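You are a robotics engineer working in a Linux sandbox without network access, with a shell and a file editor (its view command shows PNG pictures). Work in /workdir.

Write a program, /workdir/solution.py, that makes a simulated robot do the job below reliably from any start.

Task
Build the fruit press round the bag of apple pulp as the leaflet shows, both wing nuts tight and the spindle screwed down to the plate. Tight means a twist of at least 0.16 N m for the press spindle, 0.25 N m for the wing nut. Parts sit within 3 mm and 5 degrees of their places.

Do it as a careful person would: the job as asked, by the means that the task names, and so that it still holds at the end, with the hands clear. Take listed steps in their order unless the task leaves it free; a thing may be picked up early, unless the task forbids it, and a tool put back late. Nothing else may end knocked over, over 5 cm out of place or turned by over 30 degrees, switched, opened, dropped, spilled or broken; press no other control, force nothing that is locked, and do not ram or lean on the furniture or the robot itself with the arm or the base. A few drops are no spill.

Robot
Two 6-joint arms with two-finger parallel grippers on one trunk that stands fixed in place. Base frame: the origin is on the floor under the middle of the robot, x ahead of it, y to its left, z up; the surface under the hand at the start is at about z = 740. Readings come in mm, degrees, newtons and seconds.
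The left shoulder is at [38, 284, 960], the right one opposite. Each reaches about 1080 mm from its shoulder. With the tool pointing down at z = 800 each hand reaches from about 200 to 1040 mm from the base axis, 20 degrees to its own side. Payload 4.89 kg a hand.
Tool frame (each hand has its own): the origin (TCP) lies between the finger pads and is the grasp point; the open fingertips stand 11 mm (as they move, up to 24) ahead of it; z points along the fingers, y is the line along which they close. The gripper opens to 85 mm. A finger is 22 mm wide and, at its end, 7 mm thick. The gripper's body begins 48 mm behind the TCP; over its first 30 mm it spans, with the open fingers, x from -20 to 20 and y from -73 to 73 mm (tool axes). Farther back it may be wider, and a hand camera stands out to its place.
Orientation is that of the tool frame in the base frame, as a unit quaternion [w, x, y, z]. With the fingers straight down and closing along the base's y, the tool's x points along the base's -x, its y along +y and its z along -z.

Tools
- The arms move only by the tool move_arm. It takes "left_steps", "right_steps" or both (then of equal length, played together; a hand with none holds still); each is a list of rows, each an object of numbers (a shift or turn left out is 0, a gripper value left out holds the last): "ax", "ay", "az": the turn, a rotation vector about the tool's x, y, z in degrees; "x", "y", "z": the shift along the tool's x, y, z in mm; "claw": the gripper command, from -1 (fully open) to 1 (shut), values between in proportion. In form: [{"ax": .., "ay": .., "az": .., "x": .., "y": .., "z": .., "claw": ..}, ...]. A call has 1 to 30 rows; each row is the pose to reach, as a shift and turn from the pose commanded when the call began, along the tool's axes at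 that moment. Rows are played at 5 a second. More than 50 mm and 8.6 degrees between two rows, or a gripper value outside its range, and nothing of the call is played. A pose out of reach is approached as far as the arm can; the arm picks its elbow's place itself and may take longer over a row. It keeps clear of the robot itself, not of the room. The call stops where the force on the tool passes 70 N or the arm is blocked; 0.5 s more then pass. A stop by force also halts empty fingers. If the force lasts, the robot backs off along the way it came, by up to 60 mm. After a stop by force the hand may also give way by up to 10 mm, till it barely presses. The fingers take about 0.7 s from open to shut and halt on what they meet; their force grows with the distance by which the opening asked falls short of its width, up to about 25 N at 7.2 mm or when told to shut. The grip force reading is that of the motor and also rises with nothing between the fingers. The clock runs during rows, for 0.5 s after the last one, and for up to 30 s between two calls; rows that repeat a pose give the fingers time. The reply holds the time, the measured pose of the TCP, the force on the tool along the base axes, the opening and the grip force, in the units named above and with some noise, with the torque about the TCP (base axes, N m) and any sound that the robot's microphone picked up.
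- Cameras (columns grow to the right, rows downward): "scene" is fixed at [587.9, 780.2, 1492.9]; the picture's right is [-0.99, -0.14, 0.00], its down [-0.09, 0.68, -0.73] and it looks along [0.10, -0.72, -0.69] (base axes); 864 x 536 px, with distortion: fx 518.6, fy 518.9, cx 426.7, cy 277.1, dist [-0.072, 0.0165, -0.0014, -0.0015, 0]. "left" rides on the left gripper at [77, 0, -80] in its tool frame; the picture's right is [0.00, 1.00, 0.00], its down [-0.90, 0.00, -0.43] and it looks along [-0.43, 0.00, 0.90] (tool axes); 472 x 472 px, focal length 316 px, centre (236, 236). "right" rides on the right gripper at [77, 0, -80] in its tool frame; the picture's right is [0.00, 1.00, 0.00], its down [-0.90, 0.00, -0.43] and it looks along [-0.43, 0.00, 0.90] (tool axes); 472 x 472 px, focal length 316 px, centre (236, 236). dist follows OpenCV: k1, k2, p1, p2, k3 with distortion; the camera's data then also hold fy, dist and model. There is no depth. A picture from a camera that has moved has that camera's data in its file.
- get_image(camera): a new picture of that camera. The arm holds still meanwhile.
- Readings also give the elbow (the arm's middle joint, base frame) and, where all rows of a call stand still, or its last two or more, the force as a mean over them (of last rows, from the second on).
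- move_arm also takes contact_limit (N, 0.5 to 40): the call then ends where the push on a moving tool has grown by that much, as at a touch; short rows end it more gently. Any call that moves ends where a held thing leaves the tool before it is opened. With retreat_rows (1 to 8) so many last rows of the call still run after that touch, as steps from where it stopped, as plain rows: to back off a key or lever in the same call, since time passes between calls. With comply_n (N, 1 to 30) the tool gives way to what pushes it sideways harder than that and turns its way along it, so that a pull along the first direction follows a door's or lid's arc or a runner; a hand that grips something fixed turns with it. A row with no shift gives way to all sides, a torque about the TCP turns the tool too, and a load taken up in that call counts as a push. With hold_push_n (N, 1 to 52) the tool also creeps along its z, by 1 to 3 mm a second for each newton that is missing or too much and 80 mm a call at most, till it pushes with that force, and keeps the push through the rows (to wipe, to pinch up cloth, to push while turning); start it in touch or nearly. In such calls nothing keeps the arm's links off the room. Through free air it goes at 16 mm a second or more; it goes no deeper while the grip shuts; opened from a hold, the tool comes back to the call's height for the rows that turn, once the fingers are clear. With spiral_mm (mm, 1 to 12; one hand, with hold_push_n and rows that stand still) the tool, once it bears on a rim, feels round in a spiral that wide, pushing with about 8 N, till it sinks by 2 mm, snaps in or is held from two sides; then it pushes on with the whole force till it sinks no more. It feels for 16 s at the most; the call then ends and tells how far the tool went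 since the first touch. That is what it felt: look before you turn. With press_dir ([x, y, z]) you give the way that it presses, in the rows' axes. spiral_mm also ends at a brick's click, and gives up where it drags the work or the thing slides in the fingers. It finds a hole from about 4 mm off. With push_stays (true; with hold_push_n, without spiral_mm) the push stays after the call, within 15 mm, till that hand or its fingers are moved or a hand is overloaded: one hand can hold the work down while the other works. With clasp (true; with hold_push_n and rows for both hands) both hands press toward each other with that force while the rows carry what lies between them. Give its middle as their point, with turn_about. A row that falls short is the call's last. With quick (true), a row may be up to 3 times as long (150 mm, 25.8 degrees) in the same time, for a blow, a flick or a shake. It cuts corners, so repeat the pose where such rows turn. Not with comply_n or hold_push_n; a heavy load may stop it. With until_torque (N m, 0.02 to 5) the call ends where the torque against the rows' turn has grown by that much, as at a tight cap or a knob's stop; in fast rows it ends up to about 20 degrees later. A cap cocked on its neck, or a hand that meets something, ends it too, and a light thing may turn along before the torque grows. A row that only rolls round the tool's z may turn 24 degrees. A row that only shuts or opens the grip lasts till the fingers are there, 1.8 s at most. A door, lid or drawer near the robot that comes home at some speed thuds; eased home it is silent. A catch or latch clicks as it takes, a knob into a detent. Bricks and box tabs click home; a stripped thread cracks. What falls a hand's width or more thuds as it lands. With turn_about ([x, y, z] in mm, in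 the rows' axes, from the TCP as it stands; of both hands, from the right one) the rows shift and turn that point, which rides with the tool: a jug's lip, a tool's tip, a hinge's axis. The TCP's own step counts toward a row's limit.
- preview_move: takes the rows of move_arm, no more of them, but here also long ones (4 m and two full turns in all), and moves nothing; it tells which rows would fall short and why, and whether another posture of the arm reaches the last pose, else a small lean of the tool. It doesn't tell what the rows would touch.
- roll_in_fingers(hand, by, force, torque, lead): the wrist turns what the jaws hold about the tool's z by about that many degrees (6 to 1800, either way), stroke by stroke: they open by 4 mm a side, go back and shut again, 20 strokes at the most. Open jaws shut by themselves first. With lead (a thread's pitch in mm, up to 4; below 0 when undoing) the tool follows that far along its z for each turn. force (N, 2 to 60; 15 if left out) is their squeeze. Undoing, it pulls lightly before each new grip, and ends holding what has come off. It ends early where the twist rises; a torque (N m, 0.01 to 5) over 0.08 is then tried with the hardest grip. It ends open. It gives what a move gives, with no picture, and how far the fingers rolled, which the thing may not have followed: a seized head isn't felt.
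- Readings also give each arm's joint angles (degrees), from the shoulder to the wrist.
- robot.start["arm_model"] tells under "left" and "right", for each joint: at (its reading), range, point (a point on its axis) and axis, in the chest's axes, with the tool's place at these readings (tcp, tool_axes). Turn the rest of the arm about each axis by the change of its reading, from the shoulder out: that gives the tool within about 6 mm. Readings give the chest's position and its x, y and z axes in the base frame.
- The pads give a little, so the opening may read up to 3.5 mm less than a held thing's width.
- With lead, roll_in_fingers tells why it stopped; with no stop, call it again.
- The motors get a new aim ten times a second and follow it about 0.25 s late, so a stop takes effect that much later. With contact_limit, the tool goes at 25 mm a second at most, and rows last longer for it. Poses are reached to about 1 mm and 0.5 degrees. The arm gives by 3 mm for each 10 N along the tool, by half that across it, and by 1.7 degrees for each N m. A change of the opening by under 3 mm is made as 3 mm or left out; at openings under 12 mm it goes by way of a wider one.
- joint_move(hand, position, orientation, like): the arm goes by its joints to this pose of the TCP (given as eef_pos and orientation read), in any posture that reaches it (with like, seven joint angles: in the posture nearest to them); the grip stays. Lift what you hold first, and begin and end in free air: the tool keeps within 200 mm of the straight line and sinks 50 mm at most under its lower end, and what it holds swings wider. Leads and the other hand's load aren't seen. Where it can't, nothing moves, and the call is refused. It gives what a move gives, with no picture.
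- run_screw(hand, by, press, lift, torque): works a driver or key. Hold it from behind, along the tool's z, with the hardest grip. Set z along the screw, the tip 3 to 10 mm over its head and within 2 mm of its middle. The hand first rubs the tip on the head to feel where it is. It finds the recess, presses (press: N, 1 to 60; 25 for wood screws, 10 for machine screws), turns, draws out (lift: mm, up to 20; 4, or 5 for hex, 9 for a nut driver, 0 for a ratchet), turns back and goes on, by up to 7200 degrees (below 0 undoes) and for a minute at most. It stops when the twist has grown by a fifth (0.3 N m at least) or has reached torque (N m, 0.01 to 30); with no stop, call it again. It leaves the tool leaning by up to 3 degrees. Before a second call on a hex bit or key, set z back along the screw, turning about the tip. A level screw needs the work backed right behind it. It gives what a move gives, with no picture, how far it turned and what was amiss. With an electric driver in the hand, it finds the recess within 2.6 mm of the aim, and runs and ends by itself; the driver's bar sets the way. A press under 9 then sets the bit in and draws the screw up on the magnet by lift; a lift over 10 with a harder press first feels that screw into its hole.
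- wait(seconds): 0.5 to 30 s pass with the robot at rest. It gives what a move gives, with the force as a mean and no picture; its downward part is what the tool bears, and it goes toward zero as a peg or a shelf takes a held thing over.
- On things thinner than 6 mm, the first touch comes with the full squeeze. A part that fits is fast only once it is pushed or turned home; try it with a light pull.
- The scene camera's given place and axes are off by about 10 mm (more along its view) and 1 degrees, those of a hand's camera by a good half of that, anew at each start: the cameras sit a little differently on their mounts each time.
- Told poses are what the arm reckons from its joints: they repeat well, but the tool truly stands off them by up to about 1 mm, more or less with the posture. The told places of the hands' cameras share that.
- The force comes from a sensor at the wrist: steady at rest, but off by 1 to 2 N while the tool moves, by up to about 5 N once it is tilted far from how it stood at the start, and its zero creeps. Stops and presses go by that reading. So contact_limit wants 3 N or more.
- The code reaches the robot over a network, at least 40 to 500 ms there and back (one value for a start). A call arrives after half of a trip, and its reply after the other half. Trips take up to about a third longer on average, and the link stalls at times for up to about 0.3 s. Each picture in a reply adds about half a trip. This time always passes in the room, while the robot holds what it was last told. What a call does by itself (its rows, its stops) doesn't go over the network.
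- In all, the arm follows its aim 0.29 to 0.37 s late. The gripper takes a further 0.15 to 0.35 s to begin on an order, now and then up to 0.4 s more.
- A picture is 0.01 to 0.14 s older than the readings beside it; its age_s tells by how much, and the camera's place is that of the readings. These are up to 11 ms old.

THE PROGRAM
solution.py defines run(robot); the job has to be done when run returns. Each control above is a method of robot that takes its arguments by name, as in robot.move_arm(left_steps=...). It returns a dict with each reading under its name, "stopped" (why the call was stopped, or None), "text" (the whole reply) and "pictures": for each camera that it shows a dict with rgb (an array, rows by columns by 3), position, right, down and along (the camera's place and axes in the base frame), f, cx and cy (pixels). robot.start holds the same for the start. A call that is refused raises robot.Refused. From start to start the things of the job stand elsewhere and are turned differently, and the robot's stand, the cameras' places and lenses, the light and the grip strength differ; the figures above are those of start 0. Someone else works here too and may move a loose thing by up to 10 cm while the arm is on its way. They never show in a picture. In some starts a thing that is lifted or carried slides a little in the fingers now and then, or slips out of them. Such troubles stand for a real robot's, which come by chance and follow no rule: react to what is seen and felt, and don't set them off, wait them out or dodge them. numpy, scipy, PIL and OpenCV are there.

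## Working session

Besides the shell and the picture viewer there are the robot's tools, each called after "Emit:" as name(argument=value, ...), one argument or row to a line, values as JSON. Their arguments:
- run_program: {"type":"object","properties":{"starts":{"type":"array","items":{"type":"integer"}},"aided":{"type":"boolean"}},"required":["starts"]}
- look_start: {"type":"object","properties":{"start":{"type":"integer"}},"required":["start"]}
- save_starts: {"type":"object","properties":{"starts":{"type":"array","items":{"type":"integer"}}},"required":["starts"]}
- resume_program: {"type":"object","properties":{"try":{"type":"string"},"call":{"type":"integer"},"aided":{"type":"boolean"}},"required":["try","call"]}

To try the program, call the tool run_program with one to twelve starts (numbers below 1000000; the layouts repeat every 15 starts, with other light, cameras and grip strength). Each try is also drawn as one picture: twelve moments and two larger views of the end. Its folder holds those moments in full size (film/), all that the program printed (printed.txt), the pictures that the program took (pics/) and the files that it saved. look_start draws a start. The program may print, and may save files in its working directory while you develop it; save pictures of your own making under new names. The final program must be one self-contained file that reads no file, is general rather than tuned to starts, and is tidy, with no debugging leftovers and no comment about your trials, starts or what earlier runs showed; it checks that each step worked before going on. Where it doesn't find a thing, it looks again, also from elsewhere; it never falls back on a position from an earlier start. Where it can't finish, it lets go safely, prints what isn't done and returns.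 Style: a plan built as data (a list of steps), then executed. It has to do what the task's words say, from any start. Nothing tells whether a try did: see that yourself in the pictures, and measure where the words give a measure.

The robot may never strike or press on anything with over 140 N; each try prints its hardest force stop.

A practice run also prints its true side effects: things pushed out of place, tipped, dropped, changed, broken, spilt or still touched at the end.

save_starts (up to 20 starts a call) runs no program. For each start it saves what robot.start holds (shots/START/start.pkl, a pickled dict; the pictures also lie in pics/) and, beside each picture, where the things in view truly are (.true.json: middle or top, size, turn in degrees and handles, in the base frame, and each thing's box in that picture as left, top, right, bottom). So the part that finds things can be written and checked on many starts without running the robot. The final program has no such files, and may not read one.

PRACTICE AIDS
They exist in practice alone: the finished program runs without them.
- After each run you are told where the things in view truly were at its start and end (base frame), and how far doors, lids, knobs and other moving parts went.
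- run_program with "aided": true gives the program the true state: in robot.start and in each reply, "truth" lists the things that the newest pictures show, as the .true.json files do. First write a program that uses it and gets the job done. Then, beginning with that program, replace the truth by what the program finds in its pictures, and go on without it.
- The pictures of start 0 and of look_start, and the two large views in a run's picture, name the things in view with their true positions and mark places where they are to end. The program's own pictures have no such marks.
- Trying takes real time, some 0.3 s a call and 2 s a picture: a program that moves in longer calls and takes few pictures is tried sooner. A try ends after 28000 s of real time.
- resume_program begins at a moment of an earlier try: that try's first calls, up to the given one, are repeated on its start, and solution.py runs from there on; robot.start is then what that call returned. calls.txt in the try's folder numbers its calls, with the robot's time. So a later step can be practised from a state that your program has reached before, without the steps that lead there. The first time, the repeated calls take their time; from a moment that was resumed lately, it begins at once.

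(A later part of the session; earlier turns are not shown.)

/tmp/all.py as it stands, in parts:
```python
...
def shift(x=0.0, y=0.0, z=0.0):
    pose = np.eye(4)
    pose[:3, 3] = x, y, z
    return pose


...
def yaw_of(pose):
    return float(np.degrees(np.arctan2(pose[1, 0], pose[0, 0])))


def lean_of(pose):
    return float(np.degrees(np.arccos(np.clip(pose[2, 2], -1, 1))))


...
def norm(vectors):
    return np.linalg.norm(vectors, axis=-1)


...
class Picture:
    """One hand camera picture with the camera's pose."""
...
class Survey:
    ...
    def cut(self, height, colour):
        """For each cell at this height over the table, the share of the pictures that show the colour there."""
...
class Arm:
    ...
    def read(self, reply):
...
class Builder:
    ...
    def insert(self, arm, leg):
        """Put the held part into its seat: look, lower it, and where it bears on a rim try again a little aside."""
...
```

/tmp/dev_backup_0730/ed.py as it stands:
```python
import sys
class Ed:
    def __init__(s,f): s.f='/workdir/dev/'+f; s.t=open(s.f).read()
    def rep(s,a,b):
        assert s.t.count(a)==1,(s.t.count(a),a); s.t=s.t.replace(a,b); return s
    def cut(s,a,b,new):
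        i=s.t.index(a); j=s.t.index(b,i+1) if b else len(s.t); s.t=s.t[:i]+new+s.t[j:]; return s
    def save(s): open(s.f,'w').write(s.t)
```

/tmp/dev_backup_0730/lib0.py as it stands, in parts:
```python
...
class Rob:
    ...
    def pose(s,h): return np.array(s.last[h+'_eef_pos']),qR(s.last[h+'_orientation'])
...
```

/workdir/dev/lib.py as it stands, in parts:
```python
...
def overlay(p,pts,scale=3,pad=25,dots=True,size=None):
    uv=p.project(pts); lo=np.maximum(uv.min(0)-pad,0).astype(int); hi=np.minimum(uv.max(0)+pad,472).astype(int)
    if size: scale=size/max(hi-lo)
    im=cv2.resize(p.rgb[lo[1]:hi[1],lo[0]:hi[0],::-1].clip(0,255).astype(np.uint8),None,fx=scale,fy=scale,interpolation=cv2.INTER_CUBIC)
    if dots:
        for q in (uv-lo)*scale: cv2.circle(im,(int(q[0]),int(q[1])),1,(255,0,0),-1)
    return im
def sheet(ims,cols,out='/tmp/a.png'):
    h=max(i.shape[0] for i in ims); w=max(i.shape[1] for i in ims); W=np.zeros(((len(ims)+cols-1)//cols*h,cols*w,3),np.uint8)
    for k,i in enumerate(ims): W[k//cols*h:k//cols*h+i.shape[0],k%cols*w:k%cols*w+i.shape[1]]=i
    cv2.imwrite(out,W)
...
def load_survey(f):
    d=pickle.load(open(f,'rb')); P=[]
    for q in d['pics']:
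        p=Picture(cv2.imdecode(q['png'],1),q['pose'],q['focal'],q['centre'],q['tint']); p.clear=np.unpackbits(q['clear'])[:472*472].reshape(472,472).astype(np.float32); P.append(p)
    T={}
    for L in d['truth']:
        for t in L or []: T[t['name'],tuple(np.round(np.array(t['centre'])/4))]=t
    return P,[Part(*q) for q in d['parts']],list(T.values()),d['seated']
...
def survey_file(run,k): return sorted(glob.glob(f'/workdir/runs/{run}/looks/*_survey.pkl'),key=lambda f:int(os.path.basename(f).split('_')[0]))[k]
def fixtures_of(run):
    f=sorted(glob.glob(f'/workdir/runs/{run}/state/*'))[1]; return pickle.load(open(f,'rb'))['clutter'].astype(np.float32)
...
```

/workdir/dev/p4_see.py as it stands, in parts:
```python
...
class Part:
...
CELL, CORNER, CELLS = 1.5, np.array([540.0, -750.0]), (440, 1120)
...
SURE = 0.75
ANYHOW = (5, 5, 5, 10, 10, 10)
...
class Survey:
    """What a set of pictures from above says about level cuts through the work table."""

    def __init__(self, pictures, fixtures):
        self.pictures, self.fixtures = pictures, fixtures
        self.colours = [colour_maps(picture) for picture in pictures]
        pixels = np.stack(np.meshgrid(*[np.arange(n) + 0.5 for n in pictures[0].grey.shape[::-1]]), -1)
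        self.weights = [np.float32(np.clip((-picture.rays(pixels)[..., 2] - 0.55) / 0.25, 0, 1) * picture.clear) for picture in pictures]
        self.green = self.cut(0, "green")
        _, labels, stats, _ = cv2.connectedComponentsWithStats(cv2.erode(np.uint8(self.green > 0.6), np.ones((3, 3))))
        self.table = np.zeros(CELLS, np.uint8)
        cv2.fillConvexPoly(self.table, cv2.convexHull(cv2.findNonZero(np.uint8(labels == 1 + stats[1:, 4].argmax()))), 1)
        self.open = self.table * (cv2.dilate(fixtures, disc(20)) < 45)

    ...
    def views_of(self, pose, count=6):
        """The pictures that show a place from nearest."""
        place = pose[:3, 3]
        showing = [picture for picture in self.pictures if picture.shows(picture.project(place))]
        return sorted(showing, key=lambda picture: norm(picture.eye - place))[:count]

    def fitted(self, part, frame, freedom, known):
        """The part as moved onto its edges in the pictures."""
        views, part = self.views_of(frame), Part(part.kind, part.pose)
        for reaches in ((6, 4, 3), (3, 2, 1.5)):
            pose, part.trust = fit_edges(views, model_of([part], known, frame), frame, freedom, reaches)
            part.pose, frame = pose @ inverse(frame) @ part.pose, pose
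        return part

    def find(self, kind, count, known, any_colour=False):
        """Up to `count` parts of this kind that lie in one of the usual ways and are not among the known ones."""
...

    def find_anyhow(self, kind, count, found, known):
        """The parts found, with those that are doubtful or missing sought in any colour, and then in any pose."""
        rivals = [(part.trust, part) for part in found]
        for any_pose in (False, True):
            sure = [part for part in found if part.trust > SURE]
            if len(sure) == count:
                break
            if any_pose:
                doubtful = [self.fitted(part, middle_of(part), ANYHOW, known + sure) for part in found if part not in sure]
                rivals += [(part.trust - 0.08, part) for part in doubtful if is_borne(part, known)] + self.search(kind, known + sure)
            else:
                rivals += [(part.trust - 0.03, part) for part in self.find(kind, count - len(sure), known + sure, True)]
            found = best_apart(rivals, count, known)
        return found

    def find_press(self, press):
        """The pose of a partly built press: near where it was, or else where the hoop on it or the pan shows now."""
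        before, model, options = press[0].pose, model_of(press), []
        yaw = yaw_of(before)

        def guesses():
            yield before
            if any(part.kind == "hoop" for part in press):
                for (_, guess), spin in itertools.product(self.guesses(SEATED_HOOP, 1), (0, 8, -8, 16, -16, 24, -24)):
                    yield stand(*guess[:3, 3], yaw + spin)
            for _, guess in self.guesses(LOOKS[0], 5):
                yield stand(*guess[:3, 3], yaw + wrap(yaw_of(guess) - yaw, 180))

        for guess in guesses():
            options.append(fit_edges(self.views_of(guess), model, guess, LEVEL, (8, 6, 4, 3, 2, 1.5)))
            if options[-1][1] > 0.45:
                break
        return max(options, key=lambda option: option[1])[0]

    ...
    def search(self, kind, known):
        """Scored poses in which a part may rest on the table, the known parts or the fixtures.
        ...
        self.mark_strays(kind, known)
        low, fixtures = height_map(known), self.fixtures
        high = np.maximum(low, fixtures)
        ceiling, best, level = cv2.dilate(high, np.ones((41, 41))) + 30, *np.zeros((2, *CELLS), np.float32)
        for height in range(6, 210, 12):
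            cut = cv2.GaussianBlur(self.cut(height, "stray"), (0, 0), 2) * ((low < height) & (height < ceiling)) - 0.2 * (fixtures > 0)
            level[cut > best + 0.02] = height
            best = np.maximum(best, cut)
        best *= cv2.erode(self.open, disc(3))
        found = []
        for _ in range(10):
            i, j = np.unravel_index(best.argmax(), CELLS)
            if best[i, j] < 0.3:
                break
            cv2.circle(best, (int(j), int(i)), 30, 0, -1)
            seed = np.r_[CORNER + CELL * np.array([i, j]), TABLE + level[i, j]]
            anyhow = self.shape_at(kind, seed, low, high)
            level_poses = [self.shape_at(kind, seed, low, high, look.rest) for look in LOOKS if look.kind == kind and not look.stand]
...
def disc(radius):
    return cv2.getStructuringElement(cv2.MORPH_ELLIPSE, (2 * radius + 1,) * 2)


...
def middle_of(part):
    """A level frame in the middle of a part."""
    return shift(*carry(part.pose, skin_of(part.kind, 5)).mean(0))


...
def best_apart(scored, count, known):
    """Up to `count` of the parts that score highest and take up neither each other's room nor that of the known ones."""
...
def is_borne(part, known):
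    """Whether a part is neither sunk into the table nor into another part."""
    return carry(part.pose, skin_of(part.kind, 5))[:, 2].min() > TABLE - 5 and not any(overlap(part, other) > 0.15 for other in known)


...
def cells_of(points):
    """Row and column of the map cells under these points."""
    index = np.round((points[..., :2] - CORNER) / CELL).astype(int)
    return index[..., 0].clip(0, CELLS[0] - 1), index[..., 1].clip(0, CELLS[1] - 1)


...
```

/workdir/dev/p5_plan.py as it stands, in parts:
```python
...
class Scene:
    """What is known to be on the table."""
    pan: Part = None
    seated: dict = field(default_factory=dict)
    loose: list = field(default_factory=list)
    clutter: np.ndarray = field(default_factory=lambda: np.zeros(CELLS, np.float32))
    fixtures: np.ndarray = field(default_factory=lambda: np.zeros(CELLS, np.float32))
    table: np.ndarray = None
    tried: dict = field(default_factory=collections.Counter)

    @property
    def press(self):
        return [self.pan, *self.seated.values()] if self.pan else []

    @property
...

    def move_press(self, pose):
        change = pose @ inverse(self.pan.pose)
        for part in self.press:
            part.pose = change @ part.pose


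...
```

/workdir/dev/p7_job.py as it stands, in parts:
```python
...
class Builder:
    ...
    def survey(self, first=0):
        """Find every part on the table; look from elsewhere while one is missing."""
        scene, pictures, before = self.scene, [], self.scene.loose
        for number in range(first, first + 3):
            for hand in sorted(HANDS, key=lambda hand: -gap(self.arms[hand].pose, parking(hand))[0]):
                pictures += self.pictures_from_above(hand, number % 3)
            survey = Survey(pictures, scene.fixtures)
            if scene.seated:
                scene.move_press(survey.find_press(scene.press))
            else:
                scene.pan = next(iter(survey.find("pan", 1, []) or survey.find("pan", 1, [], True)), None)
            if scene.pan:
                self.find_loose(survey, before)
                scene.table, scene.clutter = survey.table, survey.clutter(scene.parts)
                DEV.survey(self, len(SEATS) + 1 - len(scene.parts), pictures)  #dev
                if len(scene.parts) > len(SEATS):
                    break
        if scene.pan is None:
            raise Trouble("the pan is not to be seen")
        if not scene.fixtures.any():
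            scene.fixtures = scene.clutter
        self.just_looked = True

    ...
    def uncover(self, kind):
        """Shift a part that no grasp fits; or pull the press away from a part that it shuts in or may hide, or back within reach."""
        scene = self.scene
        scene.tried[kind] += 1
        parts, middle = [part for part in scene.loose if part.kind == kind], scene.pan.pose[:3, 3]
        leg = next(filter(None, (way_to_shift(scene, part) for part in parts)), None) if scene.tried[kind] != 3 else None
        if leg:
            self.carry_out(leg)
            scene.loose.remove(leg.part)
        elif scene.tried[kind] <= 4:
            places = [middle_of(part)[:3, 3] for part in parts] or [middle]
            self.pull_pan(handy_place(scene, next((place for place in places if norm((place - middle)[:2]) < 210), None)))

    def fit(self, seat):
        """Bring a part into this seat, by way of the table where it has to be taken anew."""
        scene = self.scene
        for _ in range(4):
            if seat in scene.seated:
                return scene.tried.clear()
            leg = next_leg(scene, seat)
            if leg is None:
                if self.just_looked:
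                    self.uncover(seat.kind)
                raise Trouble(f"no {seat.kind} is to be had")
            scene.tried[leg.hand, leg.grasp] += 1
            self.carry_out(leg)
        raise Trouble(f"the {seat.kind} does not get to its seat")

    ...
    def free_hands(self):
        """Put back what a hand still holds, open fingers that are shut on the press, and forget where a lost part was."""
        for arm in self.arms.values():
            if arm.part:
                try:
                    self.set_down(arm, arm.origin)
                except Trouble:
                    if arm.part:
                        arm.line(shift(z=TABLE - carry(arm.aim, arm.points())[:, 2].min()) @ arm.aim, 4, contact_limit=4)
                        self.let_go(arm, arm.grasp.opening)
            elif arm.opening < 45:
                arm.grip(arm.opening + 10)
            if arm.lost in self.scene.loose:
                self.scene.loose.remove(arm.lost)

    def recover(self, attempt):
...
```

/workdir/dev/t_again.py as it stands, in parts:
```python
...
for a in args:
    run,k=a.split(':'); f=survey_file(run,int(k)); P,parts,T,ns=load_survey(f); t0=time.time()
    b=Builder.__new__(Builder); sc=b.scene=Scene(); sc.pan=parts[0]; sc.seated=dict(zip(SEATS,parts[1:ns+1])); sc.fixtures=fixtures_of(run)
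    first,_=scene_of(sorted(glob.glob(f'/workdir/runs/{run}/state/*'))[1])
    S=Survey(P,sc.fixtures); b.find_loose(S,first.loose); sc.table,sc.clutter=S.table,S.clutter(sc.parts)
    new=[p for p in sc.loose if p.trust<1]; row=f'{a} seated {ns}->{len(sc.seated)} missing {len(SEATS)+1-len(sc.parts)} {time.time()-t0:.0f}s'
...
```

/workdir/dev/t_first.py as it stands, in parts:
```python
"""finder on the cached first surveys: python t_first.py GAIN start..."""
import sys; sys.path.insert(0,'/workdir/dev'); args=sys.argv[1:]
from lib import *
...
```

```bash
cd /workdir/dev; cat > /tmp/c9.py <<'E'
import sys; sys.path.insert(0,'/workdir/dev')
from lib import *
P,parts,T,ns=load_survey(survey_file('027_start38',int(sys.argv[1]))); S=Survey(P,fixtures_of('027_start38')); known=parts
_sa=S.shape_at
def sa(kind,seed,low,high,rest=None):
    r=_sa(kind,seed,low,high,rest); print('seed' if rest is None else '    ',seed.round() if rest is None else '',middle_of(Part(kind,r))[:3,3].round(),r[2,:3].round(1),round(yaw_of(r)),end='\n' if rest is not None and lean_of(rest)>45 else ' '); return r
S.shape_at=sa
print([(round(s,2),middle_of(q)[:3,3].round()) for s,q in S.search('nut',known)])
c=np.array([785,-299,755.]); ims=[]
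for p in S.views_of(shift(*c)):
    m=S.colours[P.index(p)]['stray']; q=Picture(np.dstack([m*255]*3),p.pose,p.focal,p.centre); b=c+30*np.array([[1,1,0],[-1,-1,0],[1,-1,0],[-1,1,0]])
    ims+=[overlay(p,b,pad=0,dots=False,size=150),overlay(q,b,pad=0,dots=False,size=150)]
sheet(ims[::2]+ims[1::2],6)
i,j=cells_of(c); print([round(float(cv2.GaussianBlur(S.cut(h,'stray'),(0,0),2)[i-8:i+8,j-8:j+8].max()),2) for h in (6,12,18,30)])
E
OMP_NUM_THREADS=1 python /tmp/c9.py 12
```

```text
seed [1198.  489.  758.] [1205.  463.  773.] [ 0.4 -0.6 -0.7] -165       [1226.  473.  770.] [0. 0. 1.] -128       [1207.  461.  776.] [ 0.   1.  -0.1] 13
seed [1173.  526.  782.] [1173.  526.  784.] [-0.9  0.  -0.3] 4       [1174.  526.  772.] [0. 0. 1.] -165       [1180.  527.  760.] [ 0.   1.  -0.1] 3
seed [1028.   27.  794.] [1064.   20.  782.] [ 0.5 -0.6  0.6] -13       [1059.   34.  769.] [0. 0. 1.] -86       [1066.   21.  799.] [-0.   1.  -0.1] -138
seed [687. 330. 746.] [703. 304. 750.] [-0.1  0.2 -1. ] 92       [703. 299. 756.] [0. 0. 1.] 92       [701. 301. 755.] [ 0.   1.  -0.1] -90
seed [702. 224. 746.] [702. 227. 761.] [0.6 0.  0.8] -97       [702. 231. 762.] [0. 0. 1.] -99       [704. 232. 759.] [-0.   1.  -0.1] 92
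seed [702. 286. 746.] [704. 301. 752.] [-0.1  0.4 -0.9] 92       [703. 299. 757.] [0. 0. 1.] -86       [701. 301. 756.] [-0.   1.  -0.1] -89
seed [700. 156. 746.] [703. 156. 757.] [-1.   0.2 -0.1] -141       [703. 160. 759.] [0. 0. 1.] 74       [701. 161. 755.] [-0.   1.  -0.1] -91
seed [759. 312. 758.] [759. 311. 757.] [-0.5 -0.2 -0.8] 88       [757. 292. 756.] [0. 0. 1.] -95       [757. 306. 759.] [-0.   1.  -0.1] -94
seed [753. 194. 758.] [754. 180. 757.] [0.1 0.2 1. ] -87       [755. 180. 758.] [0. 0. 1.] -87       [758. 156. 757.] [-0.   1.  -0.1] 112
seed [ 744. -123.  746.] [ 738. -121.  760.] [-1.  -0.2 -0.2] -102       [ 736. -113.  787.] [0. 0. 1.] -14       [ 737. -117.  799.] [ 0.   1.  -0.1] 55
[]
[0.84, 0.84, 0.82, 0.64]
```

View /tmp/a.png

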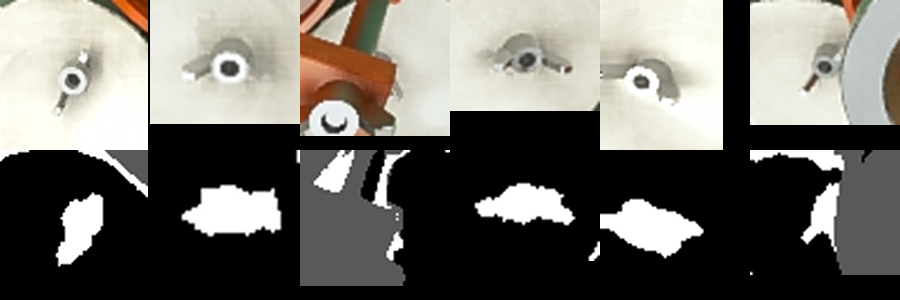

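```bash
cd /workdir/dev; python - <<'E'
from ed import Ed
e=Ed('p4_see.py')
e.rep('''    def __init__(self, pictures, fixtures):
        self.pictures, self.fixtures = pictures, fixtures
''','''    def __init__(self, pictures, fixtures, lost=None):
        self.pictures, self.fixtures, self.lost = pictures, fixtures, lost
''')
e.cut('''    def find_anyhow(self''','''    def find_press''','''    def remoteness(self, kind, places):
        """The doubt that falls on places for a part because they are far from where it was lost."""
        if self.lost is None or self.lost.kind != kind:
            return 0.0
        return np.maximum(norm(places[..., :2] - self.lost.pose[:2, 3]) - 130, 0) / 1200

    def find_anyhow(self, kind, count, found, known):
        """The parts found, with those that are doubtful or missing sought in any colour, and then in any pose."""
        rivals = [(part.trust, part) for part in found]
        for any_pose in (False, True):
            sure = [part for part in found if part.trust > SURE]
            if len(sure) == count:
                break
            if any_pose:
                doubtful = [self.fitted(part, middle_of(part), ANYHOW, known + sure) for part in found if part not in sure]
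                rivals += [(part.trust - 0.08, part) for part in doubtful if is_borne(part, known)] + self.search(kind, known + sure)
            else:
                rivals += [(part.trust - 0.03, part) for part in self.find(kind, count - len(sure), known + sure, True)]
            scored = [(score - self.remoteness(kind, part.pose[:3, 3]) * (part.trust <= SURE), part) for score, part in rivals]
            found = best_apart([entry for entry in scored if entry[0] > 0.35], count, known)
        return found

''')
e.rep('''        best *= cv2.erode(self.open, disc(3))
''','''        best = np.float32(best * cv2.erode(self.open, disc(3)) - self.remoteness(kind, CORNER + CELL * np.moveaxis(np.indices(CELLS), 0, 2)))
''')
e.save()
Ed('p5_plan.py').rep('''    loose: list = field(default_factory=list)
''','''    loose: list = field(default_factory=list)
    lost: Part = None
''').save()
e=Ed('p7_job.py')
e.rep('Survey(pictures, scene.fixtures)','Survey(pictures, scene.fixtures, scene.lost)')
e.rep('''            if arm.lost in self.scene.loose:
                self.scene.loose.remove(arm.lost)
''','''            if arm.lost in self.scene.loose:
                self.scene.lose(arm.lost)
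''')
e.rep('''            scene.loose.remove(leg.part)
''','''            scene.lose(leg.part)
''')
e.rep('''                return scene.tried.clear()
''','''                scene.lost = None if scene.lost is None or sum(part.kind == scene.lost.kind for part in scene.loose) == 0 else scene.lost
                return scene.tried.clear()
''') if False else None
e.save()
Ed('p5_plan.py').rep('''    def move_press(self, pose):''','''    def lose(self, part):
        """Note that a part no longer lies where it was last known to be."""
        self.loose.remove(part)
        self.lost = part

    def move_press(self, pose):''').save()
s=open('t_again.py').read().replace("run,k=a.split(':');","run,k,*near=a.split(':');").replace("S=Survey(P,sc.fixtures);","S=Survey(P,sc.fixtures,Part(near[0],shift(*map(float,near[1:]))) if near else None);")
open('t_again.py','w').write(s)
E
export OMP_NUM_THREADS=1; rm /tmp/again_*.pkl; L=nut:779:-250:800; (python t_again.py 027_start38:12:$L 027_start38:15:$L > /tmp/o0 2>&1) & python t_again.py 027_start38:9:$L 027_start38:17:$L >/tmp/o1 2>&1; wait; cat /tmp/o0 /tmp/o1
```

```text
027_start38:12:nut:779:-250:800 seated 13->13 missing 0 59s | nut [ 785. -299.  755.] up[0. 0. 1.] t0.79 ERR[-0.  0.  1.] tilt0
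027_start38:15:nut:779:-250:800 seated 13->13 missing 0 52s | nut [ 785. -299.  754.] up[0. 0. 1.] t0.76 ERR[-0.  1. -0.] tilt0
027_start38:9:nut:779:-250:800 seated 13->13 missing 0 63s | nut [ 785. -298.  754.] up[0. 0. 1.] t0.70 ERR[-0.  1. -0.] tilt0
027_start38:17:nut:779:-250:800 seated 13->13 missing 0 70s | nut [ 785. -299.  755.] up[0. 0. 1.] t0.78 ERR[-0.  0.  1.] tilt0
```

```bash
cd /workdir; ls; ls dev; wc -l dev/p*.py
```

```text
dev
pics
runs
shots
solution.py
start0
build.py
devhook.py
drops.py
e1.py
e10.py
e11.py
e12.py
e2.py
e3.py
e4.py
e5.py
e6.py
e7.py
e8.py
e9.py
ed.py
ends.py
fing.py
first
fit0.py
geo.py
lay.py
lg.py
lib.py
lib0.py
meas.py
mont.py
mounts.pkl
options.json
p1_base.py
p2_edges.py
p3_parts.py
p4_see.py
p5_plan.py
p6_arm.py
p7_job.py
stats.py
sv.py
t_again.py
t_drop.py
t_find.py
t_first.py
t_hand.py
t_maps.py
t_moved.py
t_plan.py
t_smoke.py
x_arm.py
x_vis.py
   152 dev/p1_base.py
   206 dev/p2_edges.py
   110 dev/p3_parts.py
   408 dev/p4_see.py
   584 dev/p5_plan.py
   143 dev/p6_arm.py
   566 dev/p7_job.py
  2169 total
```

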